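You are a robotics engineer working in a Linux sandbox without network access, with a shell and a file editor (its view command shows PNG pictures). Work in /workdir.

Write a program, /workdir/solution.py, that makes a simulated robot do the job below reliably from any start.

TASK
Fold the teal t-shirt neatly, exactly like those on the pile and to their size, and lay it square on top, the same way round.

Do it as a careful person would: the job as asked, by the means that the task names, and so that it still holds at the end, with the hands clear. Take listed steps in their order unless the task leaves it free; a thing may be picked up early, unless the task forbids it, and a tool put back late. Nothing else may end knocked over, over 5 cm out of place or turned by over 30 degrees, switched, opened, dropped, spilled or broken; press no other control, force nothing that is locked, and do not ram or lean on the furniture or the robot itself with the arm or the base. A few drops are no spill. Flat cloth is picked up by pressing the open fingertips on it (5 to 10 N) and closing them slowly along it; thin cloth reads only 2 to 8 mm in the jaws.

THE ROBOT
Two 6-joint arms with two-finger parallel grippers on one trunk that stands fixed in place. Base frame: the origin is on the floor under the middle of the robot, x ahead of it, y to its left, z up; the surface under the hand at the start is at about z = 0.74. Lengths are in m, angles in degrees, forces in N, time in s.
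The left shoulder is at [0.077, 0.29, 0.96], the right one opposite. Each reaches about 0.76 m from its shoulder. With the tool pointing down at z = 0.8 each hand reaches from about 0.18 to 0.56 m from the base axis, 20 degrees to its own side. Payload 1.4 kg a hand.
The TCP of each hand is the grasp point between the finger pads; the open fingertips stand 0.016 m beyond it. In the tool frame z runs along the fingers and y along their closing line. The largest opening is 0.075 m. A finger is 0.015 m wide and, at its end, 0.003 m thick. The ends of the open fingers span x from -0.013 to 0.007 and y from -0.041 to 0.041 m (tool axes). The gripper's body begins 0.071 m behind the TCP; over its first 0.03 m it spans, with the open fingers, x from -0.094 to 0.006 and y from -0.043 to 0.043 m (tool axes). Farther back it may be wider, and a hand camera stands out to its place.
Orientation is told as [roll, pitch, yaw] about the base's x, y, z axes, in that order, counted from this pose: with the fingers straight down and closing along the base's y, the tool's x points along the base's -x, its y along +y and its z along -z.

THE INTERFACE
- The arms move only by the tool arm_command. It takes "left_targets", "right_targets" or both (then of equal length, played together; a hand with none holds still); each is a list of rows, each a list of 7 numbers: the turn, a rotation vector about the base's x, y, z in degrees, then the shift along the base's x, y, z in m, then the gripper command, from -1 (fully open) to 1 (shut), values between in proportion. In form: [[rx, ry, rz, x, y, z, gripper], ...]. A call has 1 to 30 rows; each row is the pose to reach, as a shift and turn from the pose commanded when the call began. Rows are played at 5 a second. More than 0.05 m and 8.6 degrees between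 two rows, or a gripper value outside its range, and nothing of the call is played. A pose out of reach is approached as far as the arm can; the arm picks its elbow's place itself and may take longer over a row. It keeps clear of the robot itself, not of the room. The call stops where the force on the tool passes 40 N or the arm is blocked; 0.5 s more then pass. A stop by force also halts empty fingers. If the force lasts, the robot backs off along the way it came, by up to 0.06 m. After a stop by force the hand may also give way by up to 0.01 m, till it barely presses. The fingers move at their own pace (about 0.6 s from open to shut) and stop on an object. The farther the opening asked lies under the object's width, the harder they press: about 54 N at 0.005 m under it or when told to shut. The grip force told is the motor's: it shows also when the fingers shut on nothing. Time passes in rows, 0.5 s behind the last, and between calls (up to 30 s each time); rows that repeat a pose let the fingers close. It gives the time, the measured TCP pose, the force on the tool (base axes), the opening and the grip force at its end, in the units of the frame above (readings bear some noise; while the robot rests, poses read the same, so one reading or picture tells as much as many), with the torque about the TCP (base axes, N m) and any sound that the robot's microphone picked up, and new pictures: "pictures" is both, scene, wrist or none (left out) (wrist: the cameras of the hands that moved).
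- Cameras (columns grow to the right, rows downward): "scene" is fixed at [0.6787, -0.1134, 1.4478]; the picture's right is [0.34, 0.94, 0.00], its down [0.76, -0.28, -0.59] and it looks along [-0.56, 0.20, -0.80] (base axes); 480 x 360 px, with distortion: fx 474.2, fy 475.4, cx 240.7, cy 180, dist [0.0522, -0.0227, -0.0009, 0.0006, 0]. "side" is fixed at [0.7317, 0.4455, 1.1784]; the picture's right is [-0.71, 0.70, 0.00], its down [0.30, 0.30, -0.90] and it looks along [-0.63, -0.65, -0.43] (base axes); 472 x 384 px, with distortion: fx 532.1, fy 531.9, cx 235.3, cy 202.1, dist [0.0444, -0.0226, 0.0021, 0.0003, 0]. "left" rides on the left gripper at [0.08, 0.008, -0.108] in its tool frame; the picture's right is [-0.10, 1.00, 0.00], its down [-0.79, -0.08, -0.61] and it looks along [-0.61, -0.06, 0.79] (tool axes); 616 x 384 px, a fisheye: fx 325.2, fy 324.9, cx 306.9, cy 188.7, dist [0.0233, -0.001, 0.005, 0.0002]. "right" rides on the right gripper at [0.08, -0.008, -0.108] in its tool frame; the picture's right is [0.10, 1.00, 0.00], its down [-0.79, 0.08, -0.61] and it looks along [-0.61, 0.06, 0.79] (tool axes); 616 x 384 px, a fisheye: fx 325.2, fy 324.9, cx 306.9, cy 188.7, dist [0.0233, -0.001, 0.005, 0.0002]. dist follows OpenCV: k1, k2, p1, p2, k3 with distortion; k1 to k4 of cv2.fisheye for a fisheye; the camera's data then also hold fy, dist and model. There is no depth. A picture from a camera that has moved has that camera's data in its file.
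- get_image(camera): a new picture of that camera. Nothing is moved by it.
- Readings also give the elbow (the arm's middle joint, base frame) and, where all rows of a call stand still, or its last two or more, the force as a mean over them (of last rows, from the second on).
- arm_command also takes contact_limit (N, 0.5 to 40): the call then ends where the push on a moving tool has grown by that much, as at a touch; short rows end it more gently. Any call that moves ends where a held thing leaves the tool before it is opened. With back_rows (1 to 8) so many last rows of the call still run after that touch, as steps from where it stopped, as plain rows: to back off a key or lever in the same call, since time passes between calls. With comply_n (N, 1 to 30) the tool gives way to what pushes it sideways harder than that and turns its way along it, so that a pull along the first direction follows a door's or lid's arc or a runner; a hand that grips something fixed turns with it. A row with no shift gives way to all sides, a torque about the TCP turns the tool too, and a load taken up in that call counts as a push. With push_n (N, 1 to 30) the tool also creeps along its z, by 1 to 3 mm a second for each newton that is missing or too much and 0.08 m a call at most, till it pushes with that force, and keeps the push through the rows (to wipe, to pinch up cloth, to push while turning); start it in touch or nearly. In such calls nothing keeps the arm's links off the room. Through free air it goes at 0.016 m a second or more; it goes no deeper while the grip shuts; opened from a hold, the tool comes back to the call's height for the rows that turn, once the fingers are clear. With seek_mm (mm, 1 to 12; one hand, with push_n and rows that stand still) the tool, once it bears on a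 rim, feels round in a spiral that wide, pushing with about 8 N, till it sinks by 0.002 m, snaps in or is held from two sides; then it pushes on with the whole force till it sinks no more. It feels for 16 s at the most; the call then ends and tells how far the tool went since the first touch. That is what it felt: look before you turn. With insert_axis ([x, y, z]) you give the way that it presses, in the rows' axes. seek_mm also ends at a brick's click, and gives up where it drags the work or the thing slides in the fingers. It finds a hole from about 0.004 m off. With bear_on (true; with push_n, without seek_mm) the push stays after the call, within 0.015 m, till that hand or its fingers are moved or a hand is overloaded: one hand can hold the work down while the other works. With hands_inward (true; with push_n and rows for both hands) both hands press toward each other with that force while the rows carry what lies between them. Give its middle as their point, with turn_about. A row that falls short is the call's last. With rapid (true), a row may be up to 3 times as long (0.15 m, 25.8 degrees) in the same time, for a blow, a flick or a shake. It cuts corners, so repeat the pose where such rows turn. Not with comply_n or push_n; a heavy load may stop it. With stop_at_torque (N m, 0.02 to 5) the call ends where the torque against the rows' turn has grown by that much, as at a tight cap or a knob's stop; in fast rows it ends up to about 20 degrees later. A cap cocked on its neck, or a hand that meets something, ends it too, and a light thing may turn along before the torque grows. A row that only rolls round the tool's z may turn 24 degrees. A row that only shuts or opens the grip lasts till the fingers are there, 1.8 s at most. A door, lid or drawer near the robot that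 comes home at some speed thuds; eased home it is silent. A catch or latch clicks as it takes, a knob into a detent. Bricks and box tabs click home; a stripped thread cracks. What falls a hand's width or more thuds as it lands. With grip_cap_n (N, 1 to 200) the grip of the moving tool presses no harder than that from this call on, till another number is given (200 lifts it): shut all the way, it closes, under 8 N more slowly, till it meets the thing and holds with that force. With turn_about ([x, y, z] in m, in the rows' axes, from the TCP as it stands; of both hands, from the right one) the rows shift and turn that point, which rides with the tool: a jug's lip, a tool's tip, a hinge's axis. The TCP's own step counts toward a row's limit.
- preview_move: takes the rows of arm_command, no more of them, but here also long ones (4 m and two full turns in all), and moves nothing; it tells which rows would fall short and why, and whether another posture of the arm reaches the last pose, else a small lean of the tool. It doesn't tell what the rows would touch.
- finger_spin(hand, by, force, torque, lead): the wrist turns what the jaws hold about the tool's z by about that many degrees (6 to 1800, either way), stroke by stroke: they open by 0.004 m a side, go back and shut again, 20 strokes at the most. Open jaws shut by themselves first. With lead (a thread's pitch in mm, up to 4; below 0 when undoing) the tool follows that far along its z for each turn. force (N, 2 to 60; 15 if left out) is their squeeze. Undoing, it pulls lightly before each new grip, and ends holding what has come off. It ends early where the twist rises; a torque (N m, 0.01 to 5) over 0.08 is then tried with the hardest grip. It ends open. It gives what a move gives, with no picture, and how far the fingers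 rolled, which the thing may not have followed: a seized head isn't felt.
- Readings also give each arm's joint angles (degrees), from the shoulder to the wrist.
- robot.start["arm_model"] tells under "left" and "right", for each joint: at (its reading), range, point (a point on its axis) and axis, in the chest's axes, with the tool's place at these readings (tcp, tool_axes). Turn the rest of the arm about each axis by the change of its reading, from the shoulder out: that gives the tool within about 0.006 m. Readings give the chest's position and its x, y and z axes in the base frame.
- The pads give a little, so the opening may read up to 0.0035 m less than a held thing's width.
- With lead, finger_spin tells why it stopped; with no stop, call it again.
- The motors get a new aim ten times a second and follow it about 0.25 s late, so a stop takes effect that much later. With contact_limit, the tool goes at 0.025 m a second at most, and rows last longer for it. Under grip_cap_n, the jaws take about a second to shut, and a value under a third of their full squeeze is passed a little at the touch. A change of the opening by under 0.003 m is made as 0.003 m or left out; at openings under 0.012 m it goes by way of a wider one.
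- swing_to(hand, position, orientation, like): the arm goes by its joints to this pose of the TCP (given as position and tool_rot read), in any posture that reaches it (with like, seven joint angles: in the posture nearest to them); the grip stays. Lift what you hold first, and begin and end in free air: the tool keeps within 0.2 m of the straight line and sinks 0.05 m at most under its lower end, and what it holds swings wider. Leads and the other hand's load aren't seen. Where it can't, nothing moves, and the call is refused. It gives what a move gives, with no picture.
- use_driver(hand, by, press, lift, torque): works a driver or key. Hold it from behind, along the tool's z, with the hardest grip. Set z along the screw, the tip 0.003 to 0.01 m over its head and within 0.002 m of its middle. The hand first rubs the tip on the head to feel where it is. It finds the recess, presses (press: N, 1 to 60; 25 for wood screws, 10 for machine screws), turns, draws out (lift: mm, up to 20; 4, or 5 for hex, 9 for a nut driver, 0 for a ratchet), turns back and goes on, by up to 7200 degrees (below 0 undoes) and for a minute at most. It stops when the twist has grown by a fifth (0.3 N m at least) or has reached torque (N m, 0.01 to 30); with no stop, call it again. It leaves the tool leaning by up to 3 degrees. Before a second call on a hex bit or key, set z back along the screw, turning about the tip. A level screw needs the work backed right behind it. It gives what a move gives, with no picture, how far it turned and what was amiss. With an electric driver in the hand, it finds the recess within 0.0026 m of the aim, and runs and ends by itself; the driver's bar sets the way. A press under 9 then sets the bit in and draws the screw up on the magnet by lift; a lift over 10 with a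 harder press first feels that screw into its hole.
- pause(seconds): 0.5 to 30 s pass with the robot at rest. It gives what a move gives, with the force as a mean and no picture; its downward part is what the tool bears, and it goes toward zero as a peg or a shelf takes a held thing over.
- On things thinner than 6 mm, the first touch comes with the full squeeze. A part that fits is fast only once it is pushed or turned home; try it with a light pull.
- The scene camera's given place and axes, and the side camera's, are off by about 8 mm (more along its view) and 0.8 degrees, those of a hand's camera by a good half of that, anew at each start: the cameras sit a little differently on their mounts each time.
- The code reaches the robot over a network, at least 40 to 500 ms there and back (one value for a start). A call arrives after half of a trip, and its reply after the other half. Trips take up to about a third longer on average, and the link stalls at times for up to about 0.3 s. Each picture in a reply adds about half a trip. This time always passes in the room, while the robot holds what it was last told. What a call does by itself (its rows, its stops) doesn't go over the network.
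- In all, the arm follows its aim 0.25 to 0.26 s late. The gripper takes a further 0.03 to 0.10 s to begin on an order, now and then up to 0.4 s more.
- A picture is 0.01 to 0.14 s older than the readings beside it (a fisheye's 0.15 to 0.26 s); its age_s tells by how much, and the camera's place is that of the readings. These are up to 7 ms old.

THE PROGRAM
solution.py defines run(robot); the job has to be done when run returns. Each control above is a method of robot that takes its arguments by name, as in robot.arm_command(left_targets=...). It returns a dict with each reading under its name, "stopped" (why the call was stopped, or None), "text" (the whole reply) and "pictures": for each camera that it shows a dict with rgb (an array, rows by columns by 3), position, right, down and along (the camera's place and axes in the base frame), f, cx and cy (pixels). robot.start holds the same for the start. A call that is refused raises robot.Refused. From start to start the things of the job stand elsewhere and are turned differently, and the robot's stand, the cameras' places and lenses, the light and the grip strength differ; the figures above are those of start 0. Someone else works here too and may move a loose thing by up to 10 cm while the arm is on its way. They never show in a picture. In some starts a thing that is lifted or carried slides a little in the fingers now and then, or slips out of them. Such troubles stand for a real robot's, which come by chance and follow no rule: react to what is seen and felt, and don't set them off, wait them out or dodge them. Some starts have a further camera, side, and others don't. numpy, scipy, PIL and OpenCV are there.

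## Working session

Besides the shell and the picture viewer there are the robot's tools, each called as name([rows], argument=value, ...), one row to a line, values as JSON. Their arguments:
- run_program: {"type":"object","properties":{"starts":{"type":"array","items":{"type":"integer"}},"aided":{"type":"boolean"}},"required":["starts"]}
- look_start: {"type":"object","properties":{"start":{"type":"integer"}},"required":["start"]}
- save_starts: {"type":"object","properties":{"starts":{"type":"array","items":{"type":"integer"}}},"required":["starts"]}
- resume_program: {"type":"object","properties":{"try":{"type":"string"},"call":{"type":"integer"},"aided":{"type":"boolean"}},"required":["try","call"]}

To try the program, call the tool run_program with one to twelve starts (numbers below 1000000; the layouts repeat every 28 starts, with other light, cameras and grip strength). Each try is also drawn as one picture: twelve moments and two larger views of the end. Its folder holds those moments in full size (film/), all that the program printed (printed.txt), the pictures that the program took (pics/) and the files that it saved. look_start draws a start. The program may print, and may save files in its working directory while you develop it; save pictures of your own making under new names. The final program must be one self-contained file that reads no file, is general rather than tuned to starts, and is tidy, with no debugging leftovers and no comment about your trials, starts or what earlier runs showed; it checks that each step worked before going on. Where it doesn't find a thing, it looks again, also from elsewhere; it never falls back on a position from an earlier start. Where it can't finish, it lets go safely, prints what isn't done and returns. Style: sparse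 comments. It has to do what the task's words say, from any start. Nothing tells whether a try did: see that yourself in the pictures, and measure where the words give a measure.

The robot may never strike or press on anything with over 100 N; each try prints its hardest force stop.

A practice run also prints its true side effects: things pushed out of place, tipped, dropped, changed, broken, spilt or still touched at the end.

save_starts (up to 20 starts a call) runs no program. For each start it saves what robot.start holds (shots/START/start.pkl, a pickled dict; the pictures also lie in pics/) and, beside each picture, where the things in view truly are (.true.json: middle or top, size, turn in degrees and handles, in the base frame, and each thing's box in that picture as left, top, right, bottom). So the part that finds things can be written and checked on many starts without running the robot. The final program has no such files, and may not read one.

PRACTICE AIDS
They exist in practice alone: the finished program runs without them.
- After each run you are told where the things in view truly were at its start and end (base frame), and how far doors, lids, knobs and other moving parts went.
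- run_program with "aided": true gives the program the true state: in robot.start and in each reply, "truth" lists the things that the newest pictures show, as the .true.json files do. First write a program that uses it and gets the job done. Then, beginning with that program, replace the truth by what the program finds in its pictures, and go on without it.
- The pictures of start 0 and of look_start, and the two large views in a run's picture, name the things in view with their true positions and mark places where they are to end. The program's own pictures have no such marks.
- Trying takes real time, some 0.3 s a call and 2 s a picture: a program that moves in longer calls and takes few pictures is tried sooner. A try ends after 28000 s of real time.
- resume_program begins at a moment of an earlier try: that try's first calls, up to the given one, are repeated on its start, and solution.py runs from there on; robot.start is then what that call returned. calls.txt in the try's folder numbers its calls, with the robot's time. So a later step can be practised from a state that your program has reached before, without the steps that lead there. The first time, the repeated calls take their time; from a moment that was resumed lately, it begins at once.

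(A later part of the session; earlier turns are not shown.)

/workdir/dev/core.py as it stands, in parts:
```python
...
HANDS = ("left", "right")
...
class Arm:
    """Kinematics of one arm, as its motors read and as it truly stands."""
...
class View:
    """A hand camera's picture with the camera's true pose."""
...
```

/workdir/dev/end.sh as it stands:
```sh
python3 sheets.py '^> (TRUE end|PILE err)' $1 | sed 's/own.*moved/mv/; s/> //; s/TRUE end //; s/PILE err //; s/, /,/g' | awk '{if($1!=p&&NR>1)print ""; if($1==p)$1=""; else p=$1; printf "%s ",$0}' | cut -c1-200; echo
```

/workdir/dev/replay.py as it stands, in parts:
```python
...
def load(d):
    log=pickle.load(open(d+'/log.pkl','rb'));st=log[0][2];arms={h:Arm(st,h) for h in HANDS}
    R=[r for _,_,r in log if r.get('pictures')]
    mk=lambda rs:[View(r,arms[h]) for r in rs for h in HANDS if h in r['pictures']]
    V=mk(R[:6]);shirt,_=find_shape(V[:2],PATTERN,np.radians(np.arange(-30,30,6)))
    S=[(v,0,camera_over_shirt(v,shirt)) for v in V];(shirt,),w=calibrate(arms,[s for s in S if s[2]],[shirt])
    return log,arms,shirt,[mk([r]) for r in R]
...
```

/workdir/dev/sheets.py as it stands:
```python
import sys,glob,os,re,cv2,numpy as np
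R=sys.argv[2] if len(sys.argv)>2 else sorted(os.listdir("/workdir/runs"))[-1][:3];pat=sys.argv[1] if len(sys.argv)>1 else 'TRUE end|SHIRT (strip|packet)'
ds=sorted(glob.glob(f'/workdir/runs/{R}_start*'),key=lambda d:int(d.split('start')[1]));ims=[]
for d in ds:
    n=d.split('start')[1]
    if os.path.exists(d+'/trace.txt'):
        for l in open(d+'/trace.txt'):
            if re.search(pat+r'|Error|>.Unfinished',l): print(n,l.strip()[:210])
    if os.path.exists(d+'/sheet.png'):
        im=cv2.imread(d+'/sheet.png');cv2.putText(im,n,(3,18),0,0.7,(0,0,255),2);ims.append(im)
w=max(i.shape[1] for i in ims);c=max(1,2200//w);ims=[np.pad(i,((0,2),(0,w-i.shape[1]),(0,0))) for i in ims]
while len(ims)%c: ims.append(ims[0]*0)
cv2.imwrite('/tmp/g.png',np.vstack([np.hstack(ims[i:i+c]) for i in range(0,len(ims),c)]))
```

run_program(starts=[19,5,20,10,3,16,2,24,0,6,7,11], aided=true)

```text
start 19: the program ran to its end; ended at 286 s after 93 calls; force stops 0; side effects: none; picture: runs/037_start19/film.png
truly, at the start (base frame, m): teal t-shirt middle [0.486, -0.007, 0.742], its own corners (two of the hem, then the upper outer ends) [[0.239, -0.149, 0.742], [0.273, 0.182, 0.742], [0.626, 0.233, 0.743], [0.575, -0.27, 0.743]], the middle of its top edge [0.688, -0.027, 0.742], 100% lying open; folded teal t-shirt middle [0.295, -0.397, 0.792], turned -90.0 degrees; folded teal t-shirt middle [0.308, -0.398, 0.771], turned -89.0 degrees; folded teal t-shirt middle [0.3, -0.395, 0.75], turned -91.0 degrees
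truly, at the end (base frame, m): teal t-shirt middle [0.282, -0.39, 0.816], its own corners (two of the hem, then the upper outer ends) [[0.369, -0.348, 0.808], [0.391, -0.395, 0.806], [0.32, -0.364, 0.817], [0.336, -0.449, 0.812]], the middle of its top edge [0.385, -0.388, 0.814], 25% lying open; folded teal t-shirt middle [0.295, -0.397, 0.792], turned -90.0 degrees; folded teal t-shirt middle [0.308, -0.398, 0.771], turned -89.0 degrees; folded teal t-shirt middle [0.3, -0.395, 0.75], turned -91.0 degrees

start 5: the program ran to its end; ended at 277 s after 85 calls; force stops 0; side effects: none; picture: runs/037_start5/film.png
truly, at the start (base frame, m): teal t-shirt middle [0.485, 0.113, 0.742], its own corners (two of the hem, then the upper outer ends) [[0.255, -0.055, 0.742], [0.252, 0.278, 0.742], [0.597, 0.366, 0.743], [0.602, -0.138, 0.743]], the middle of its top edge [0.688, 0.115, 0.742], 100% lying open; folded teal t-shirt middle [0.334, -0.321, 0.792], turned -74.0 degrees; folded teal t-shirt middle [0.346, -0.319, 0.771], turned -72.0 degrees; folded teal t-shirt middle [0.338, -0.313, 0.75], turned -75.0 degrees
truly, at the end (base frame, m): teal t-shirt middle [0.311, -0.326, 0.818], its own corners (two of the hem, then the upper outer ends) [[0.38, -0.268, 0.804], [0.399, -0.312, 0.812], [0.365, -0.31, 0.821], [0.37, -0.352, 0.824]], the middle of its top edge [0.419, -0.296, 0.809], 26% lying open; folded teal t-shirt middle [0.334, -0.321, 0.792], turned -74.0 degrees; folded teal t-shirt middle [0.346, -0.319, 0.771], turned -72.0 degrees; folded teal t-shirt middle [0.338, -0.313, 0.75], turned -75.0 degrees

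start 20: the program ran to its end; ended at 310 s after 102 calls; force stops 0; side effects: none; picture: runs/037_start20/film.png
truly, at the start (base frame, m): teal t-shirt middle [0.458, 0.11, 0.742], its own corners (two of the hem, then the upper outer ends) [[0.201, -0.013, 0.742], [0.259, 0.314, 0.742], [0.615, 0.338, 0.743], [0.527, -0.159, 0.743]], the middle of its top edge [0.658, 0.074, 0.742], 100% lying open; folded teal t-shirt middle [0.356, -0.314, 0.792], turned -99.0 degrees; folded teal t-shirt middle [0.366, -0.323, 0.771], turned -98.0 degrees; folded teal t-shirt middle [0.36, -0.318, 0.75], turned -100.0 degrees
truly, at the end (base frame, m): teal t-shirt middle [0.333, -0.308, 0.819], its own corners (two of the hem, then the upper outer ends) [[0.43, -0.31, 0.813], [0.421, -0.343, 0.814], [0.387, -0.307, 0.831], [0.373, -0.368, 0.816]], the middle of its top edge [0.438, -0.314, 0.807], 25% lying open; folded teal t-shirt middle [0.356, -0.314, 0.792], turned -99.0 degrees; folded teal t-shirt middle [0.366, -0.323, 0.771], turned -98.0 degrees; folded teal t-shirt middle [0.36, -0.318, 0.75], turned -100.0 degrees

start 10: the program ran to its end; ended at 237 s after 87 calls; force stops 0; side effects: none; picture: runs/037_start10/film.png
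truly, at the start (base frame, m): teal t-shirt middle [0.484, 0.074, 0.742], its own corners (two of the hem, then the upper outer ends) [[0.213, -0.015, 0.742], [0.313, 0.302, 0.742], [0.669, 0.28, 0.743], [0.517, -0.201, 0.743]], the middle of its top edge [0.677, 0.013, 0.742], 100% lying open; folded teal t-shirt middle [0.34, -0.431, 0.792], turned -76.0 degrees; folded teal t-shirt middle [0.351, -0.427, 0.771], turned -75.0 degrees; folded teal t-shirt middle [0.344, -0.422, 0.75], turned -77.0 degrees
truly, at the end (base frame, m): teal t-shirt middle [0.318, -0.433, 0.82], its own corners (two of the hem, then the upper outer ends) [[0.406, -0.393, 0.814], [0.415, -0.431, 0.805], [0.35, -0.424, 0.832], [0.373, -0.474, 0.82]], the middle of its top edge [0.421, -0.405, 0.804], 25% lying open; folded teal t-shirt middle [0.34, -0.431, 0.792], turned -76.0 degrees; folded teal t-shirt middle [0.351, -0.427, 0.771], turned -75.0 degrees; folded teal t-shirt middle [0.344, -0.422, 0.75], turned -77.0 degrees

start 3: the program ran to its end; ended at 226 s after 102 calls; force stops 0; side effects: none; picture: runs/037_start3/film.png
truly, at the start (base frame, m): teal t-shirt middle [0.432, 0.071, 0.742], its own corners (two of the hem, then the upper outer ends) [[0.187, -0.075, 0.742], [0.215, 0.257, 0.742], [0.568, 0.313, 0.743], [0.525, -0.19, 0.743]], the middle of its top edge [0.634, 0.054, 0.742], 100% lying open; folded teal t-shirt middle [0.345, -0.4, 0.792], turned -115.0 degrees; folded teal t-shirt middle [0.351, -0.403, 0.771], turned -114.0 degrees; folded teal t-shirt middle [0.348, -0.394, 0.75], turned -117.0 degrees
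truly, at the end (base frame, m): teal t-shirt middle [0.44, 0.072, 0.748], its own corners (two of the hem, then the upper outer ends) [[0.206, 0.066, 0.748], [0.23, 0.154, 0.749], [0.563, 0.054, 0.75], [0.552, 0.133, 0.767]], the middle of its top edge [0.635, 0.045, 0.742], 47% lying open; folded teal t-shirt middle [0.345, -0.4, 0.792], turned -115.0 degrees; folded teal t-shirt middle [0.348, -0.394, 0.75], turned -117.0 degrees; folded teal t-shirt middle [0.351, -0.403, 0.771], turned -114.0 degrees
<run_path>.Unfinished: too many steps had to be repeated

start 16: the program ran to its end; ended at 268 s after 99 calls; force stops 0; side effects: none; picture: runs/037_start16/film.png
truly, at the start (base frame, m): teal t-shirt middle [0.574, 0.123, 0.742], its own corners (two of the hem, then the upper outer ends) [[0.373, -0.08, 0.742], [0.318, 0.249, 0.742], [0.646, 0.391, 0.743], [0.729, -0.107, 0.743]], the middle of its top edge [0.774, 0.156, 0.742], 100% lying open; folded teal t-shirt middle [0.559, -0.318, 0.792], turned -67.0 degrees
truly, at the end (base frame, m): teal t-shirt middle [0.535, -0.319, 0.818], its own corners (two of the hem, then the upper outer ends) [[0.598, -0.231, 0.813], [0.629, -0.289, 0.817], [0.578, -0.269, 0.824], [0.565, -0.315, 0.822]], the middle of its top edge [0.637, -0.277, 0.811], 28% lying open; folded teal t-shirt middle [0.559, -0.318, 0.792], turned -67.0 degrees; folded teal t-shirt middle [0.569, -0.32, 0.771], turned -66.0 degrees; folded teal t-shirt middle [0.562, -0.315, 0.75], turned -68.0 degrees

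start 2: the program ran to its end; ended at 291 s after 105 calls; force stops 0; side effects: none; picture: runs/037_start2/film.png
truly, at the start (base frame, m): teal t-shirt middle [0.555, 0.153, 0.742], its own corners (two of the hem, then the upper outer ends) [[0.351, -0.046, 0.742], [0.301, 0.283, 0.742], [0.631, 0.419, 0.743], [0.706, -0.08, 0.743]], the middle of its top edge [0.756, 0.183, 0.742], 100% lying open; folded teal t-shirt middle [0.562, -0.273, 0.792], turned -106.0 degrees; folded teal t-shirt middle [0.571, -0.281, 0.771], turned -105.0 degrees; folded teal t-shirt middle [0.566, -0.273, 0.75], turned -107.0 degrees
truly, at the end (base frame, m): teal t-shirt middle [0.564, -0.271, 0.818], its own corners (two of the hem, then the upper outer ends) [[0.653, -0.298, 0.807], [0.649, -0.352, 0.814], [0.627, -0.269, 0.818], [0.592, -0.331, 0.823]], the middle of its top edge [0.669, -0.288, 0.812], 27% lying open; folded teal t-shirt middle [0.562, -0.273, 0.792], turned -106.0 degrees; folded teal t-shirt middle [0.571, -0.281, 0.771], turned -105.0 degrees; folded teal t-shirt middle [0.566, -0.273, 0.75], turned -107.0 degrees

start 24: the program ran to its end; ended at 252 s after 96 calls; force stops 0; side effects: none; picture: runs/037_start24/film.png
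truly, at the start (base frame, m): teal t-shirt middle [0.49, 0.125, 0.742], its own corners (two of the hem, then the upper outer ends) [[0.265, -0.05, 0.742], [0.252, 0.283, 0.742], [0.595, 0.382, 0.743], [0.614, -0.123, 0.743]], the middle of its top edge [0.693, 0.133, 0.742], 100% lying open; folded teal t-shirt middle [0.476, -0.351, 0.792], turned -117.0 degrees; folded teal t-shirt middle [0.483, -0.353, 0.771], turned -116.0 degrees; folded teal t-shirt middle [0.479, -0.345, 0.75], turned -119.0 degrees
truly, at the end (base frame, m): teal t-shirt middle [0.462, -0.353, 0.819], its own corners (two of the hem, then the upper outer ends) [[0.572, -0.388, 0.812], [0.538, -0.416, 0.812], [0.5, -0.38, 0.83], [0.469, -0.425, 0.816]], the middle of its top edge [0.546, -0.411, 0.804], 25% lying open; folded teal t-shirt middle [0.476, -0.351, 0.792], turned -117.0 degrees; folded teal t-shirt middle [0.483, -0.353, 0.771], turned -116.0 degrees; folded teal t-shirt middle [0.479, -0.345, 0.75], turned -119.0 degrees
<run_path>.Unfinished: the shirt lies 3 cm out of line with the pile

start 0: the program ran to its end; ended at 564 s after 192 calls; force stops 0; side effects: none; picture: runs/037_start0/film.png
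truly, at the start (base frame, m): teal t-shirt middle [0.448, 0.027, 0.742], its own corners (two of the hem, then the upper outer ends) [[0.228, -0.154, 0.742], [0.206, 0.178, 0.742], [0.545, 0.287, 0.743], [0.58, -0.217, 0.743]], the middle of its top edge [0.65, 0.041, 0.742], 100% lying open; folded teal t-shirt middle [0.368, -0.428, 0.792], turned -64.0 degrees; folded teal t-shirt middle [0.378, -0.43, 0.771], turned -63.0 degrees; folded teal t-shirt middle [0.37, -0.428, 0.75], turned -66.0 degrees
truly, at the end (base frame, m): teal t-shirt middle [0.394, -0.028, 0.756], its own corners (two of the hem, then the upper outer ends) [[0.425, 0.054, 0.741], [0.469, -0.055, 0.746], [0.441, -0.002, 0.752], [0.458, -0.067, 0.758]], the middle of its top edge [0.493, 0.033, 0.742], 26% lying open; folded teal t-shirt middle [0.368, -0.428, 0.792], turned -64.0 degrees; folded teal t-shirt middle [0.378, -0.43, 0.771], turned -63.0 degrees; folded teal t-shirt middle [0.37, -0.428, 0.75], turned -66.0 degrees
<run_path>.Unfinished: too many steps had to be repeated

start 6: the program ran to its end; ended at 249 s after 94 calls; force stops 0; side effects: none; picture: runs/037_start6/film.png
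truly, at the start (base frame, m): teal t-shirt middle [0.513, -0.094, 0.742], its own corners (two of the hem, then the upper outer ends) [[0.283, -0.263, 0.742], [0.28, 0.07, 0.742], [0.625, 0.16, 0.743], [0.631, -0.345, 0.743]], the middle of its top edge [0.716, -0.092, 0.742], 100% lying open; folded teal t-shirt middle [0.525, -0.467, 0.792], turned -84.0 degrees
truly, at the end (base frame, m): teal t-shirt middle [0.516, -0.46, 0.817], its own corners (two of the hem, then the upper outer ends) [[0.612, -0.431, 0.818], [0.614, -0.455, 0.808], [0.557, -0.437, 0.821], [0.566, -0.499, 0.812]], the middle of its top edge [0.623, -0.443, 0.823], 25% lying open; folded teal t-shirt middle [0.525, -0.467, 0.792], turned -84.0 degrees; folded teal t-shirt middle [0.538, -0.463, 0.771], turned -83.0 degrees; folded teal t-shirt middle [0.531, -0.46, 0.75], turned -86.0 degrees

start 7: the program ran to its end; ended at 266 s after 95 calls; force stops 0; side effects: none; picture: runs/037_start7/film.png
truly, at the start (base frame, m): teal t-shirt middle [0.464, 0.094, 0.742], its own corners (two of the hem, then the upper outer ends) [[0.279, -0.124, 0.742], [0.199, 0.199, 0.742], [0.515, 0.366, 0.743], [0.636, -0.124, 0.743]], the middle of its top edge [0.661, 0.142, 0.742], 100% lying open; folded teal t-shirt middle [0.432, -0.331, 0.792], turned -116.0 degrees; folded teal t-shirt middle [0.438, -0.333, 0.771], turned -114.0 degrees; folded teal t-shirt middle [0.435, -0.325, 0.75], turned -117.0 degrees
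truly, at the end (base frame, m): teal t-shirt middle [0.408, -0.321, 0.82], its own corners (two of the hem, then the upper outer ends) [[0.503, -0.357, 0.804], [0.466, -0.386, 0.806], [0.451, -0.343, 0.837], [0.422, -0.393, 0.818]], the middle of its top edge [0.501, -0.367, 0.816], 23% lying open; folded teal t-shirt middle [0.432, -0.33, 0.792], turned -116.0 degrees; folded teal t-shirt middle [0.438, -0.333, 0.771], turned -114.0 degrees; folded teal t-shirt middle [0.435, -0.325, 0.75], turned -117.0 degrees

start 11: the program ran to its end; ended at 265 s after 106 calls; force stops 0; side effects: none; picture: runs/037_start11/film.png
truly, at the start (base frame, m): teal t-shirt middle [0.457, 0.138, 0.742], its own corners (two of the hem, then the upper outer ends) [[0.275, -0.081, 0.742], [0.191, 0.241, 0.742], [0.504, 0.412, 0.743], [0.632, -0.077, 0.743]], the middle of its top edge [0.653, 0.19, 0.742], 100% lying open; folded teal t-shirt middle [0.4, -0.312, 0.792], turned -107.0 degrees; folded teal t-shirt middle [0.408, -0.32, 0.771], turned -106.0 degrees; folded teal t-shirt middle [0.404, -0.312, 0.75], turned -108.0 degrees
truly, at the end (base frame, m): teal t-shirt middle [0.395, -0.313, 0.818], its own corners (two of the hem, then the upper outer ends) [[0.512, -0.293, 0.814], [0.476, -0.398, 0.819], [0.446, -0.317, 0.83], [0.439, -0.349, 0.808]], the middle of its top edge [0.485, -0.37, 0.817], 26% lying open; folded teal t-shirt middle [0.4, -0.312, 0.792], turned -107.0 degrees; folded teal t-shirt middle [0.408, -0.32, 0.771], turned -106.0 degrees; folded teal t-shirt middle [0.404, -0.312, 0.75], turned -108.0 degrees
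<run_path>.Unfinished: the shirt lies 5 cm out of line with the pile
```

```bash
cd /workdir/dev; sh end.sh; for s in 19 5 20 10 3 16 2 24 0 6 7 11; do echo "== $s"; grep -E 'CHECK|still|tilts|   !|front' ../runs/037_start$s/trace.txt | cut -c1-200 | tr '\n' '|' | sed 's/> still/s/g' | cut -c1-700; echo; done
```

```text
 <run_path>.Unfinished: too many steps had to be repeated 
2 [-1. 11.] 2.6 [207. 181.] 0.8  top 0.842 c [1,2] neck [107,15] cor [[98,-95],[96,104],[-102,77],[-93,-78]] mv [-0. -0.] 
3 <run_path>.Unfinished: too many steps had to be repeated 
5 [-11.  -1.] 1.5 [209. 179.] 0.792  top 0.845 c [-23,2] neck [89,1] cor [[-119,-75],[85,-91],[85,86],[-127,72]] mv [-0. -0.] 
6 [1. 2.] 1.5 [206. 179.] 0.796  top 0.842 c [-8,8] neck [100,14] cor [[-100,-77],[98,-73],[79,104],[-108,76]] mv [-0. -0.] 
7 [-14.  -8.] 1.2 [212. 183.] 0.792  top 0.849 c [-26,-2] neck [78,-3] cor [[74,-87],[71,81],[-110,78],[-125,-69]] mv [-0. 1.] 
10 [-4. -6.] -0.2 [206. 179.] 0.798  top 0.847 c [-22,3] neck [85,6] cor [[-112,-79],[88,-82],[80,91],[-123,83]] mv [-0. -0.] 
11 [-14. -11.] -2.3 [214. 184.] 0.788  top 0.843 c [-4,-2] neck [98,-31] cor [[83,-107],[98,83],[-91,84],[-101,-82]] mv [-0. -0.]  <run_path>.Unfinished: the shirt lies 5 cm out of line with the pile 
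16 [-7. -8.] 0.6 [211. 183.] 0.794  top 0.844 c [-22,8] neck [88,7] cor [[-115,-75],[88,-89],[76,99],[-123,82]] mv [-0. -0.] 
19 [-9.  0.] 1.2 [205. 177.] 0.802  top 0.838 c [-13,7] neck [90,9] cor [[-95,-84],[98,-71],[69,108],[-124,67]] mv [-0. -0.] 
20 [-16.  -3.] 1.7 [208. 180.] 0.794  top 0.845 c [-24,2] neck [81,13] cor [[83,-82],[76,96],[-122,75],[-115,-79]] mv [-0. -0.] 
24 [ 1. -0.] 0.9 [208. 181.] 0.796  top 0.847 c [-12,-8] neck [90,-22] cor [[80,-107],[97,69],[-96,79],[-119,-76]] mv [-0. -0.]  <run_path>.Unfinished: the shirt lies 3 cm out of line with the pile 

== 19
> front 0.24|s 0.0|s 0.0|s 0.0|s 0.0|s 0.0|s 0.0|> tilts -90 [(60, 240), (60, 190), (55, 110), (45, 60), (40, 35), (-15, 20), (-20, 20), (-20, 20), (25, 120)]|s 6.8|      ! taken|> CHECK 0.91 0.034 [-4. -0.] 6.0 0.017|

== 5
> front 0.24|s 0.0|s 0.0|s 0.0|s 0.0|s 0.0|> tilts -90 [(60, 240), (60, 190), (55, 110), (45, 60), (40, 35), (25, 20), (10, 20), (-15, 20), (25, 120)]|s 0.0|      ! taken|> CHECK 0.95 0.034 [-4. -2.] 0.0 0.004|

== 20
> front 0.24|      ! every row is in reach|s 0.0|s 0.0|s 0.0|s 0.0|s 0.0|s 0.0|s 0.0|> tilts 90 [(60, 240), (60, 190), (55, 110), (45, 60), (40, 35), (25, 20), (25, 20), (0, 20), (25, 120)]|s 0.0|      ! taken|> CHECK 0.96 0.032 [-10.  -0.] 2.0 0.014|

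== 10
> front 0.24|s 0.0|s 0.0|s 0.0|s 0.0|s 0.0|> tilts -90 [(60, 240), (60, 190), (55, 110), (45, 60), (40, 35), (30, 20), (25, 20), (0, 20), (25, 120)]|s 3.2|      ! taken|> CHECK 0.94 0.04 [-2. -2.] -2.0 0.008|

== 3
> front 0.24|      ! every row is in reach|s 26.3|      ! every row is in reach|s 33.8|      ! every row is in reach|s 27.4|s 0.0|s 0.0|      ! right hand out of reach, approached as far as the arm can: row 10 (row 10: the arm would meet the robot's body; short by 0.006 m and 1.0 degrees)|      ! right hand out of reach, approached as far as the arm can: row 10 (row 10: the arm would meet the robot's body; short by 0.005 m and 1.0 degrees)|      ! right hand out of reach, approached as far as the arm can: row 10 (row 10: the arm would meet the robot's body; short by 0.004 m and 0.0 degrees)|      ! right hand out of reach, approached as far as the arm can: row 10 (row 10: the arm would meet 

== 16
> front 0.25|      ! every row is in reach|s 40.7|      ! every row is in reach|s 7.6|s 0.0|s 0.0|s 0.0|s 0.0|s 0.0|> tilts -90 [(60, 240), (60, 190), (55, 110), (45, 60), (40, 35), (35, 20), (35, 20), (35, 20), (25, 120)]|s 0.0|      ! taken|> CHECK 0.95 0.038 [-4. -4.] 2.0 0.011|

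== 2
> front 0.25|      ! every row is in reach|s 5.4|      ! left hand would fall short: row 1 (row 1: the arm would meet the other arm; short by 0.149 m and 35.0 degrees; no clear posture reaches the last pose from here; it does with the tool turned by|      ! right hand would fall short: row 1 (row 1: the arm would meet the other arm; short by 0.084 m and 32.0 degrees; another posture of the arm reaches the last pose)|      ! left hand would fall short: row 1 (row 1: the arm would meet the other arm; short by 0.076 m and 19.0 degrees; another posture of the arm reaches the last pose)|      ! every row is in reach|s 0.0|      ! right hand out of reach, approached as far as the arm can: row 9 (r

== 24
> front 0.24|      ! left hand would fall short: row 1 (row 1: the arm would meet the other arm; short by 0.099 m and 22.0 degrees; another posture of the arm reaches the last pose)|      ! right hand would fall short: row 1 (row 1: the arm would meet the other arm; short by 0.061 m and 23.0 degrees; another posture of the arm reaches the last pose)|      ! every row is in reach|s 5.0|s 0.0|s 0.0|s 0.0|s 0.0|s 0.0|> tilts 90 [(60, 240), (60, 190), (55, 110), (45, 60), (40, 35), (35, 20), (35, 20), (35, 20), (25, 120)]|s 0.4|      ! taken|> CHECK 0.96 0.032 [ -2. -14.] -8.0 0.032|

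== 0
> front 0.24|      ! every row is in reach|s 0.0|s 0.0|s 0.0|s 0.0|s 0.0|s 0.0|> tilts -90 [(60, 240), (60, 190), (55, 110), (45, 60), (40, 35), (35, 20), (35, 20), (25, 20), (25, 120)]|s 18.4|> tilts -90 [(60, 240), (60, 190), (55, 110), (45, 60), (40, 35), (35, 20), (35, 20), (25, 20), (25, 120)]|s 17.6|> tilts -90 [(60, 240), (60, 190), (55, 110), (45, 60), (40, 35), (35, 20), (35, 20), (25, 20), (25, 120)]|s 17.3|> tilts -90 [(60, 240), (60, 190), (55, 110), (45, 60), (40, 35), (35, 20), (35, 20), (25, 20), (25, 120)]|s 16.9|> tilts -90 [(60, 240), (60, 190), (55, 110), (45, 60), (40, 35), (35, 20), (35, 20), (25, 20), (25, 120)]|s 17.3|> tilts -90 [(60, 240), (60, 190), (55, 110), (45, 

== 6
> front 0.24|      ! right hand would fall short: row 1, 2, 3 (row 1: the arm would meet the other arm; short by 0.116 m and 28.0 degrees; no clear posture reaches the last pose from here; it does with the tool tu|      ! left hand would fall short: row 1 (row 1: the arm would meet the other arm; short by 0.055 m and 23.0 degrees; another posture of the arm reaches the last pose)|      ! right hand would fall short: row 1 (row 1: the arm would meet the other arm; short by 0.101 m and 22.0 degrees; another posture of the arm reaches the last pose)|      ! every row is in reach|s 0.0|s 0.0|s 0.0|s 0.0|s 0.0|s 0.0|> tilts -90 [(60, 240), (60, 190), (55, 110), (45, 60), (40, 35), (35, 20), (35, 

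== 7
> front 0.24|      ! every row is in reach|s 7.9|s 0.0|s 0.0|s 0.0|s 0.0|s 0.0|> tilts 90 [(60, 240), (60, 190), (55, 110), (45, 60), (40, 35), (35, 20), (35, 20), (35, 20), (25, 120)]|s 1.1|      ! taken|> CHECK 0.91 0.038 [-20.  -5.] -2.0 0.025|

== 11
> front 0.24|      ! left hand would fall short: row 1 (row 1: the arm would meet the other arm; short by 0.118 m and 29.0 degrees; no clear posture reaches the last pose from here; it does with the tool turned by|      ! right hand would fall short: row 1 (row 1: the arm would meet the other arm; short by 0.086 m and 24.0 degrees; another posture of the arm reaches the last pose)|      ! left hand would fall short: row 3 (row 3: the arm would meet the other arm; short by 0.031 m and 6.0 degrees; another posture of the arm reaches the last pose)|      ! every row is in reach|s 60.8|      ! right hand out of reach, approached as far as the arm can: row 5 (row 5: the arm would meet the other a
```

View /tmp/g.png

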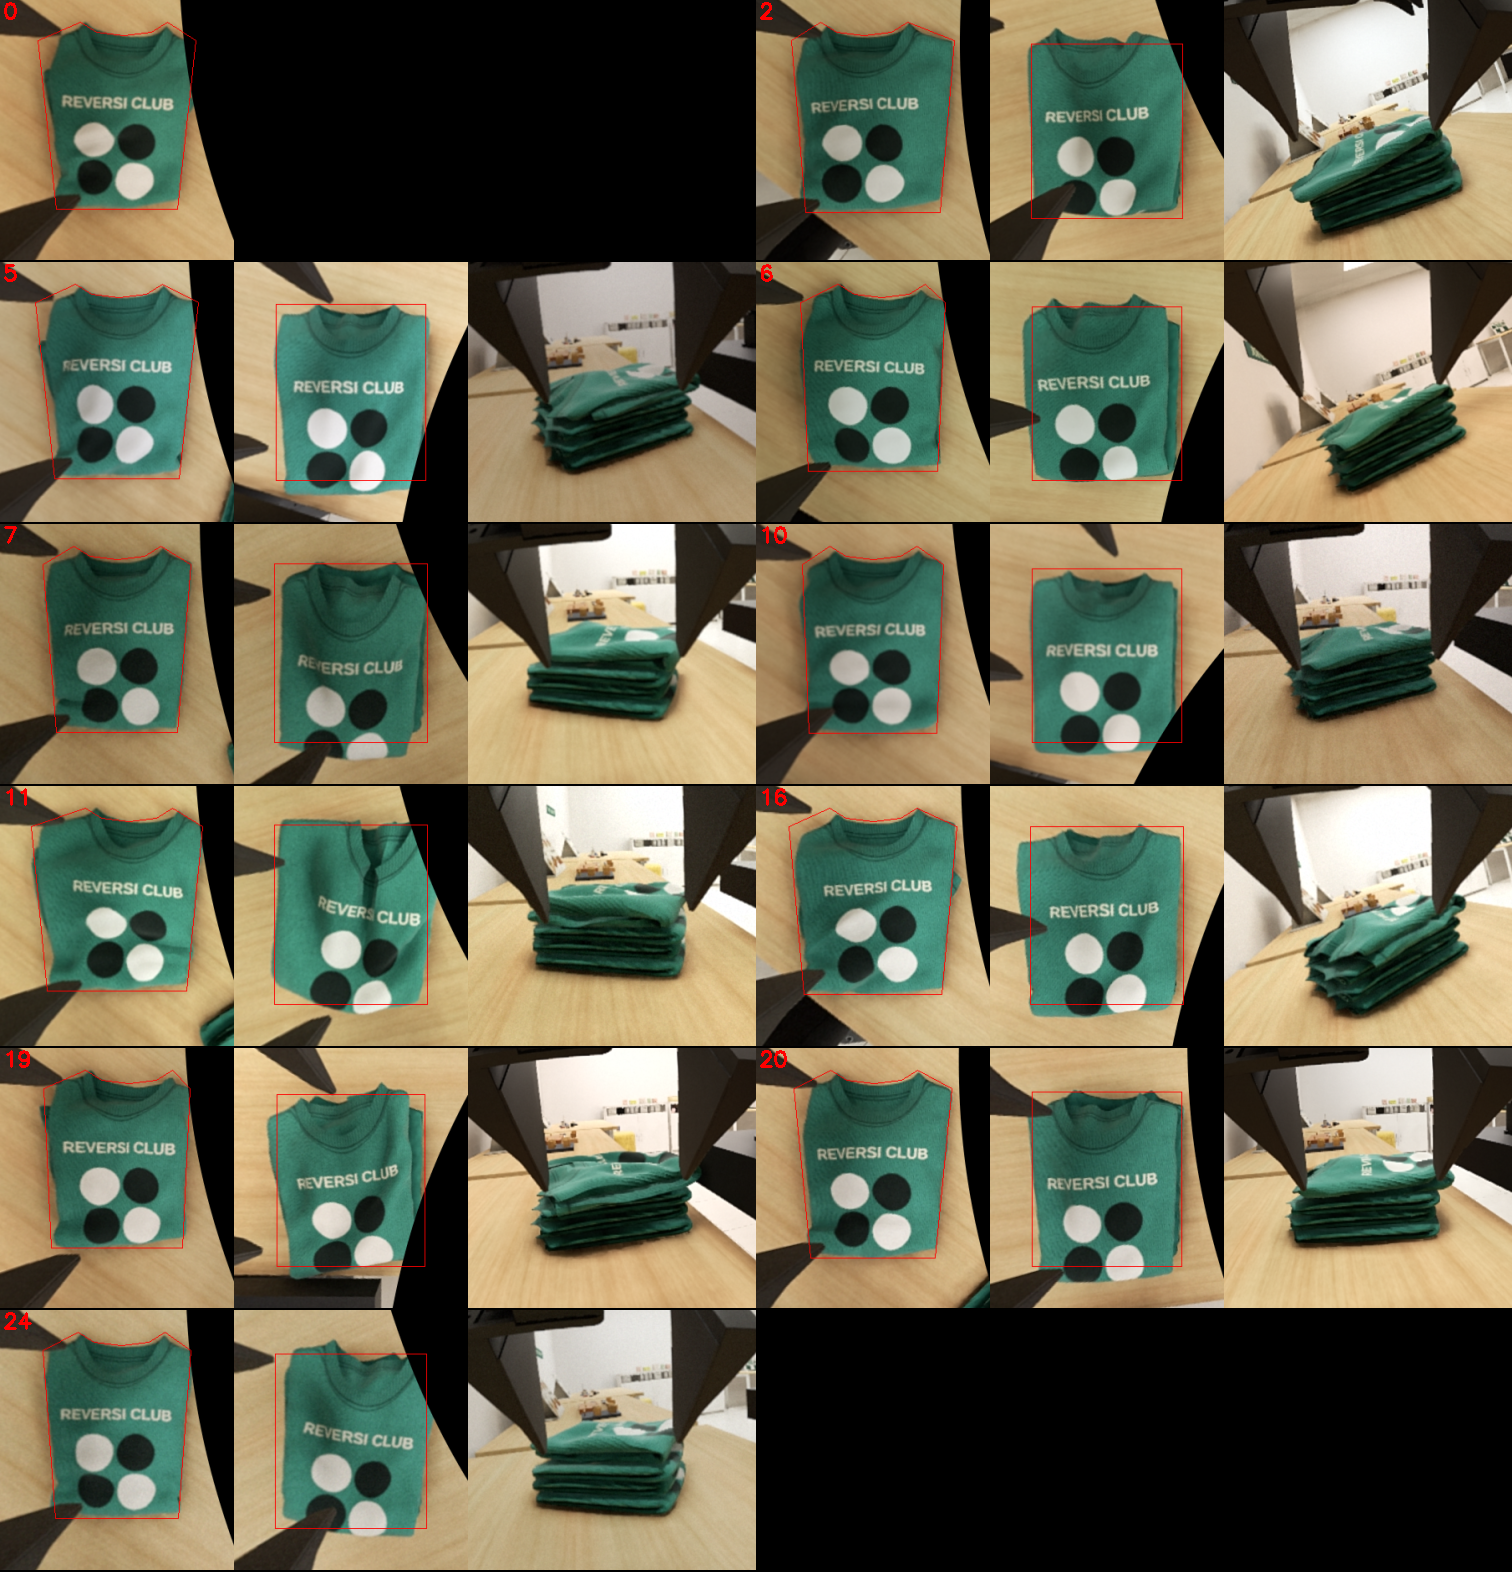

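```bash
cd /workdir/dev; for s in 3 11 2; do echo "== $s"; grep -E '^> (slide|SHIRT|still|side|stages)|   !' ../runs/037_start$s/trace.txt | cut -c1-230 | head -24; done; cat replay.py raw.py
```

```text
== 3
> stages [('flat', 13), ('one side', 211), ('strip', 547), ('packet', 771)]
> SHIRT flat [420.  71.] -4.0 []
      ! every row is in reach
> slide [ 0.36  0.11  0.08 -0.11] [ 41. -43.] 2.0
> still 26.3
> stages [('flat', 14), ('one side', 208), ('strip', 568), ('packet', 806)]
> SHIRT flat [421.  70.] -3.9 []
      ! every row is in reach
> slide [ 0.36  0.11  0.08 -0.11] [ 40. -42.] 2.0
> still 33.8
> stages [('flat', 20), ('one side', 214), ('strip', 555), ('packet', 783)]
> SHIRT flat [421.  70.] -3.8 []
      ! every row is in reach
> slide [ 0.36  0.11  0.08 -0.11] [ 40. -41.] 2.0
> still 27.4
> stages [('flat', 16), ('one side', 210), ('strip', 552), ('packet', 793)]
> SHIRT flat [421.  69.] -3.9 []
> side left 0.045 -0.94
> still 0.0
> stages [('flat', 360), ('one side', 13), ('strip', 104), ('packet', 427)]
> SHIRT one side [422.  78.] -3.3 [68. 91.]
> side right 0.045 -0.79
> still 0.0
> stages [('strip', 21), ('packet', 160)]
== 11
> stages [('flat', 0), ('one side', 179), ('strip', 428), ('packet', 823)]
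> SHIRT flat [444. 128.] 10.9 []
      ! left hand would fall short: row 1 (row 1: the arm would meet the other arm; short by 0.118 m and 29.0 degrees; no clear posture reaches the last pose from here; it does with the tool turned by [-15.0, 0.0, 0.0] degrees abo
      ! right hand would fall short: row 1 (row 1: the arm would meet the other arm; short by 0.086 m and 24.0 degrees; another posture of the arm reaches the last pose)
      ! left hand would fall short: row 3 (row 3: the arm would meet the other arm; short by 0.031 m and 6.0 degrees; another posture of the arm reaches the last pose)
      ! every row is in reach
> slide [ 0.36 -0.11  0.04 -0.11] [12. 10.] -13.0
> still 60.8
      ! right hand out of reach, approached as far as the arm can: row 5 (row 5: the arm would meet the other arm; short by 0.013 m and 4.0 degrees)
> stages [('flat', 6), ('one side', 186), ('strip', 463), ('packet', 782)]
> SHIRT flat [447. 127.] 11.0 []
      ! every row is in reach
> slide [ 0.36 -0.11  0.04 -0.11] [10. 12.] -13.0
> still 52.6
> stages [('flat', 4), ('one side', 181), ('strip', 479), ('packet', 787)]
> SHIRT flat [447. 127.] 11.0 []
      ! every row is in reach
> slide [ 0.36 -0.11  0.04 -0.11] [10. 12.] -13.0
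> still 121.3
      ! right hand out of reach, approached as far as the arm can: row 5 (row 5: the arm would meet the other arm; short by 0.005 m and 2.0 degrees)
> stages [('flat', 7), ('one side', 184), ('strip', 467), ('packet', 780)]
> SHIRT flat [447. 127.] 11.0 []
> side left 0.045 -0.97
> still 0.0
== 2
> stages [('flat', 0), ('one side', 197), ('strip', 413), ('packet', 887)]
> SHIRT flat [537. 162.] 10.3 []
      ! every row is in reach
> slide [ 0.04  0.11  0.04 -0.11] [-49.  26.] -10.0
> still 5.4
> stages [('flat', 0), ('one side', 194), ('strip', 456), ('packet', 867)]
> SHIRT flat [496. 146.] 2.5 []
      ! left hand would fall short: row 1 (row 1: the arm would meet the other arm; short by 0.149 m and 35.0 degrees; no clear posture reaches the last pose from here; it does with the tool turned by [-15.0, 0.0, 1.0] degrees abo
      ! right hand would fall short: row 1 (row 1: the arm would meet the other arm; short by 0.084 m and 32.0 degrees; another posture of the arm reaches the last pose)
      ! left hand would fall short: row 1 (row 1: the arm would meet the other arm; short by 0.076 m and 19.0 degrees; another posture of the arm reaches the last pose)
      ! every row is in reach
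> slide [ 0.04  0.    0.29 -0.11] [-8.  3.] -2.0
> still 0.0
      ! right hand out of reach, approached as far as the arm can: row 9 (row 9: the arm would meet the other arm; short by 0.015 m and 6.0 degrees)
      ! left hand out of reach, approached as far as the arm can: row 1 (row 1: the arm would meet the other arm; short by 0.019 m and 6.0 degrees)
      ! right hand out of reach, approached as far as the arm can: row 1 (row 1: the arm would meet the other arm; short by 0.004 m and 1.0 degrees)
> stages [('flat', 13), ('one side', 165), ('strip', 383), ('packet', 802)]
> SHIRT flat [492. 143.] 1.3 []
> side left 0.045 -0.82
> still 0.0
> stages [('flat', 267), ('one side', 0), ('strip', 166), ('packet', 534)]
> SHIRT one side [495. 152.] 1.5 [ 93. 100.]
> side right 0.03 -0.48
> still 0.0
import pickle,glob,sys,time
exec(''.join(open('/workdir/dev/'+n).read() for n in ('core.py','motion.py','survey.py','pile.py')))
np.set_printoptions(suppress=True,linewidth=200,precision=1)
def load(d):
    log=pickle.load(open(d+'/log.pkl','rb'));st=log[0][2];arms={h:Arm(st,h) for h in HANDS}
    R=[r for _,_,r in log if r.get('pictures')]
    mk=lambda rs:[View(r,arms[h]) for r in rs for h in HANDS if h in r['pictures']]
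    V=mk(R[:6]);shirt,_=find_shape(V[:2],PATTERN,np.radians(np.arange(-30,30,6)))
    S=[(v,0,camera_over_shirt(v,shirt)) for v in V];(shirt,),w=calibrate(arms,[s for s in S if s[2]],[shirt])
    return log,arms,shirt,[mk([r]) for r in R]
def ptruth(log):
    t=max([t for _,_,r in log for t in r.get('truth') or [] if t['name'].startswith('folded')],key=lambda t:t['centre'][2])
    return Frame(*t['centre'][:2],np.radians(t['yaw']+90))
import sys,re,pickle,cv2,numpy as np
# usage: raw.py run pattern starts... : wrist pictures of the call before the first line that matches
R,pat=sys.argv[1:3];rows=[]
for s in sys.argv[3:]:
    d=f'/workdir/runs/{R}_start{s}';L=pickle.load(open(d+'/log.pkl','rb'));n=0
    for l in open(d+'/trace.txt'):
        if l[0]=='#': n=int(l[1:].split()[0])
        if re.search(pat,l): break
    while not L[n][2].get('pictures'): n-=1
    P=L[n][2]['pictures'];ims=[P[h]['rgb'][:270,60:556,::-1] for h in('left','right') if h in P]
    r=np.ascontiguousarray(np.hstack(ims+[ims[0]*0]*(2-len(ims))));cv2.putText(r,s,(3,18),0,0.7,(0,0,255),2);rows.append(r)
if len(rows)%2: rows.append(rows[0]*0)
cv2.imwrite('/tmp/a.png',np.vstack([np.hstack(rows[i:i+2]) for i in range(0,len(rows),2)]))
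```

```bash
cd /workdir/dev; cat > st.py <<'EOF'
import sys,re,pickle,cv2,numpy as np
def note(*a):pass
exec(''.join(open('/workdir/dev/'+n).read() for n in ('core.py','motion.py','pile.py','survey.py')))
R=sys.argv[1];rows=[]
for s in sys.argv[2:]:
    d=f'/workdir/runs/{R}_start{s}';L=pickle.load(open(d+'/log.pkl','rb'));n=0
    arms={h:Arm(L[0][2],h) for h in HANDS}
    for h,e in pickle.load(open(d+'/errors.pkl','rb')): arms[h].errors=e
    for l in open(d+'/trace.txt'):
        if l[0]=='#': n=int(l[1:].split()[0])
        if l.startswith('> still') and float(l.split()[2])>10: break
    r=L[n][2];ims=[]
    for h in r['pictures']:
        v=View(r,arms[h]);im=v.rgb[:,:,::-1].copy();ims.append(im[:,:])
        m=im.copy();m[v.wood]=(0,0,255);m[v.teal]=(0,255,0);ims.append(m)
    ims+= [ims[0]*0]*(4-len(ims));rows.append(cv2.resize(np.hstack(ims),None,fx=.7,fy=.7))
cv2.imwrite('/tmp/a.png',np.vstack(rows))
EOF
python3 st.py 037 3 11 16 0
```

```text
(no output)
```

View /tmp/a.png

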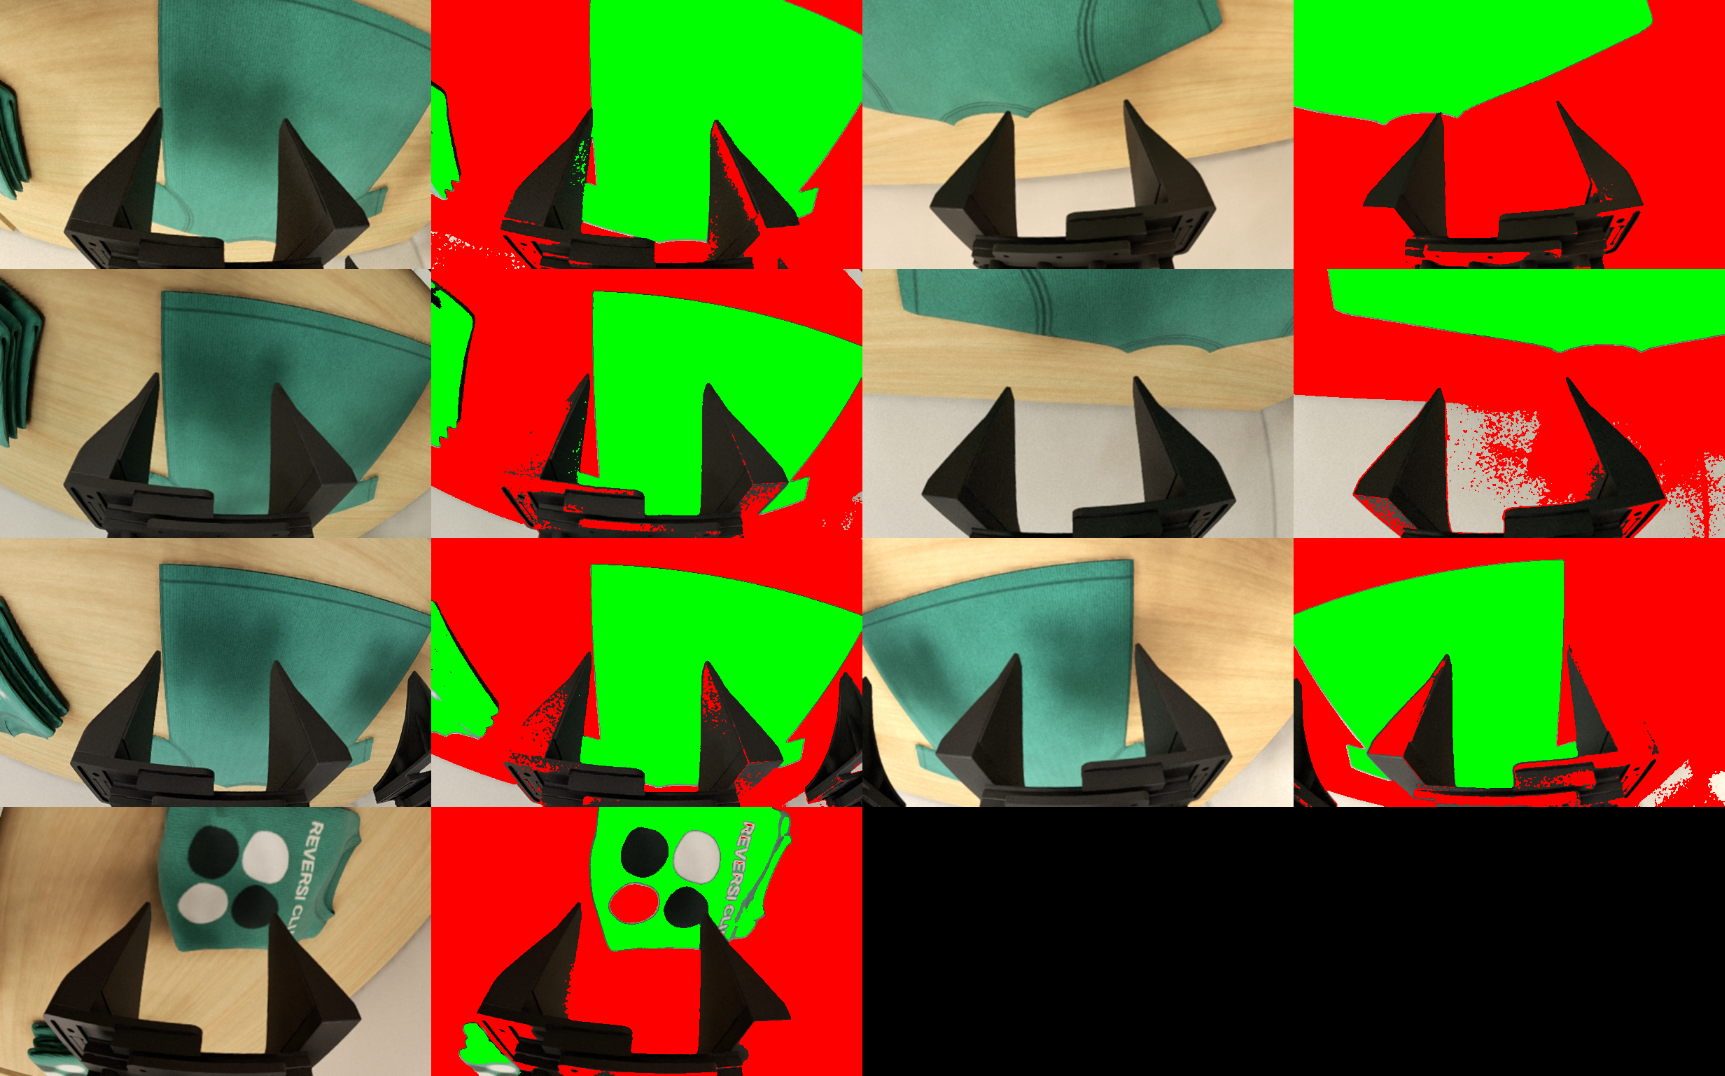

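```bash
cd /workdir/runs; for d in 02[5-9]_* 03[0-7]_*; do [ -f $d/trace.txt ] && awk -v d=$d '/^> slide/{s=$0; w=1; bad=""} w&&/   ! (left|right) hand out/{bad="HIT"} w&&/^> stages/{match($0,/flat., [0-9]+/); print d, s, substr($0,RSTART+7,RLENGTH-7), bad; w=0}' $d/trace.txt; done | sed 's/_start/ /; s/> slide//' | sort -k2,2n -s | awk '{$1=$1};1' | cut -c1-80 | column -c 200
```

```text
bash: column: command not found
```

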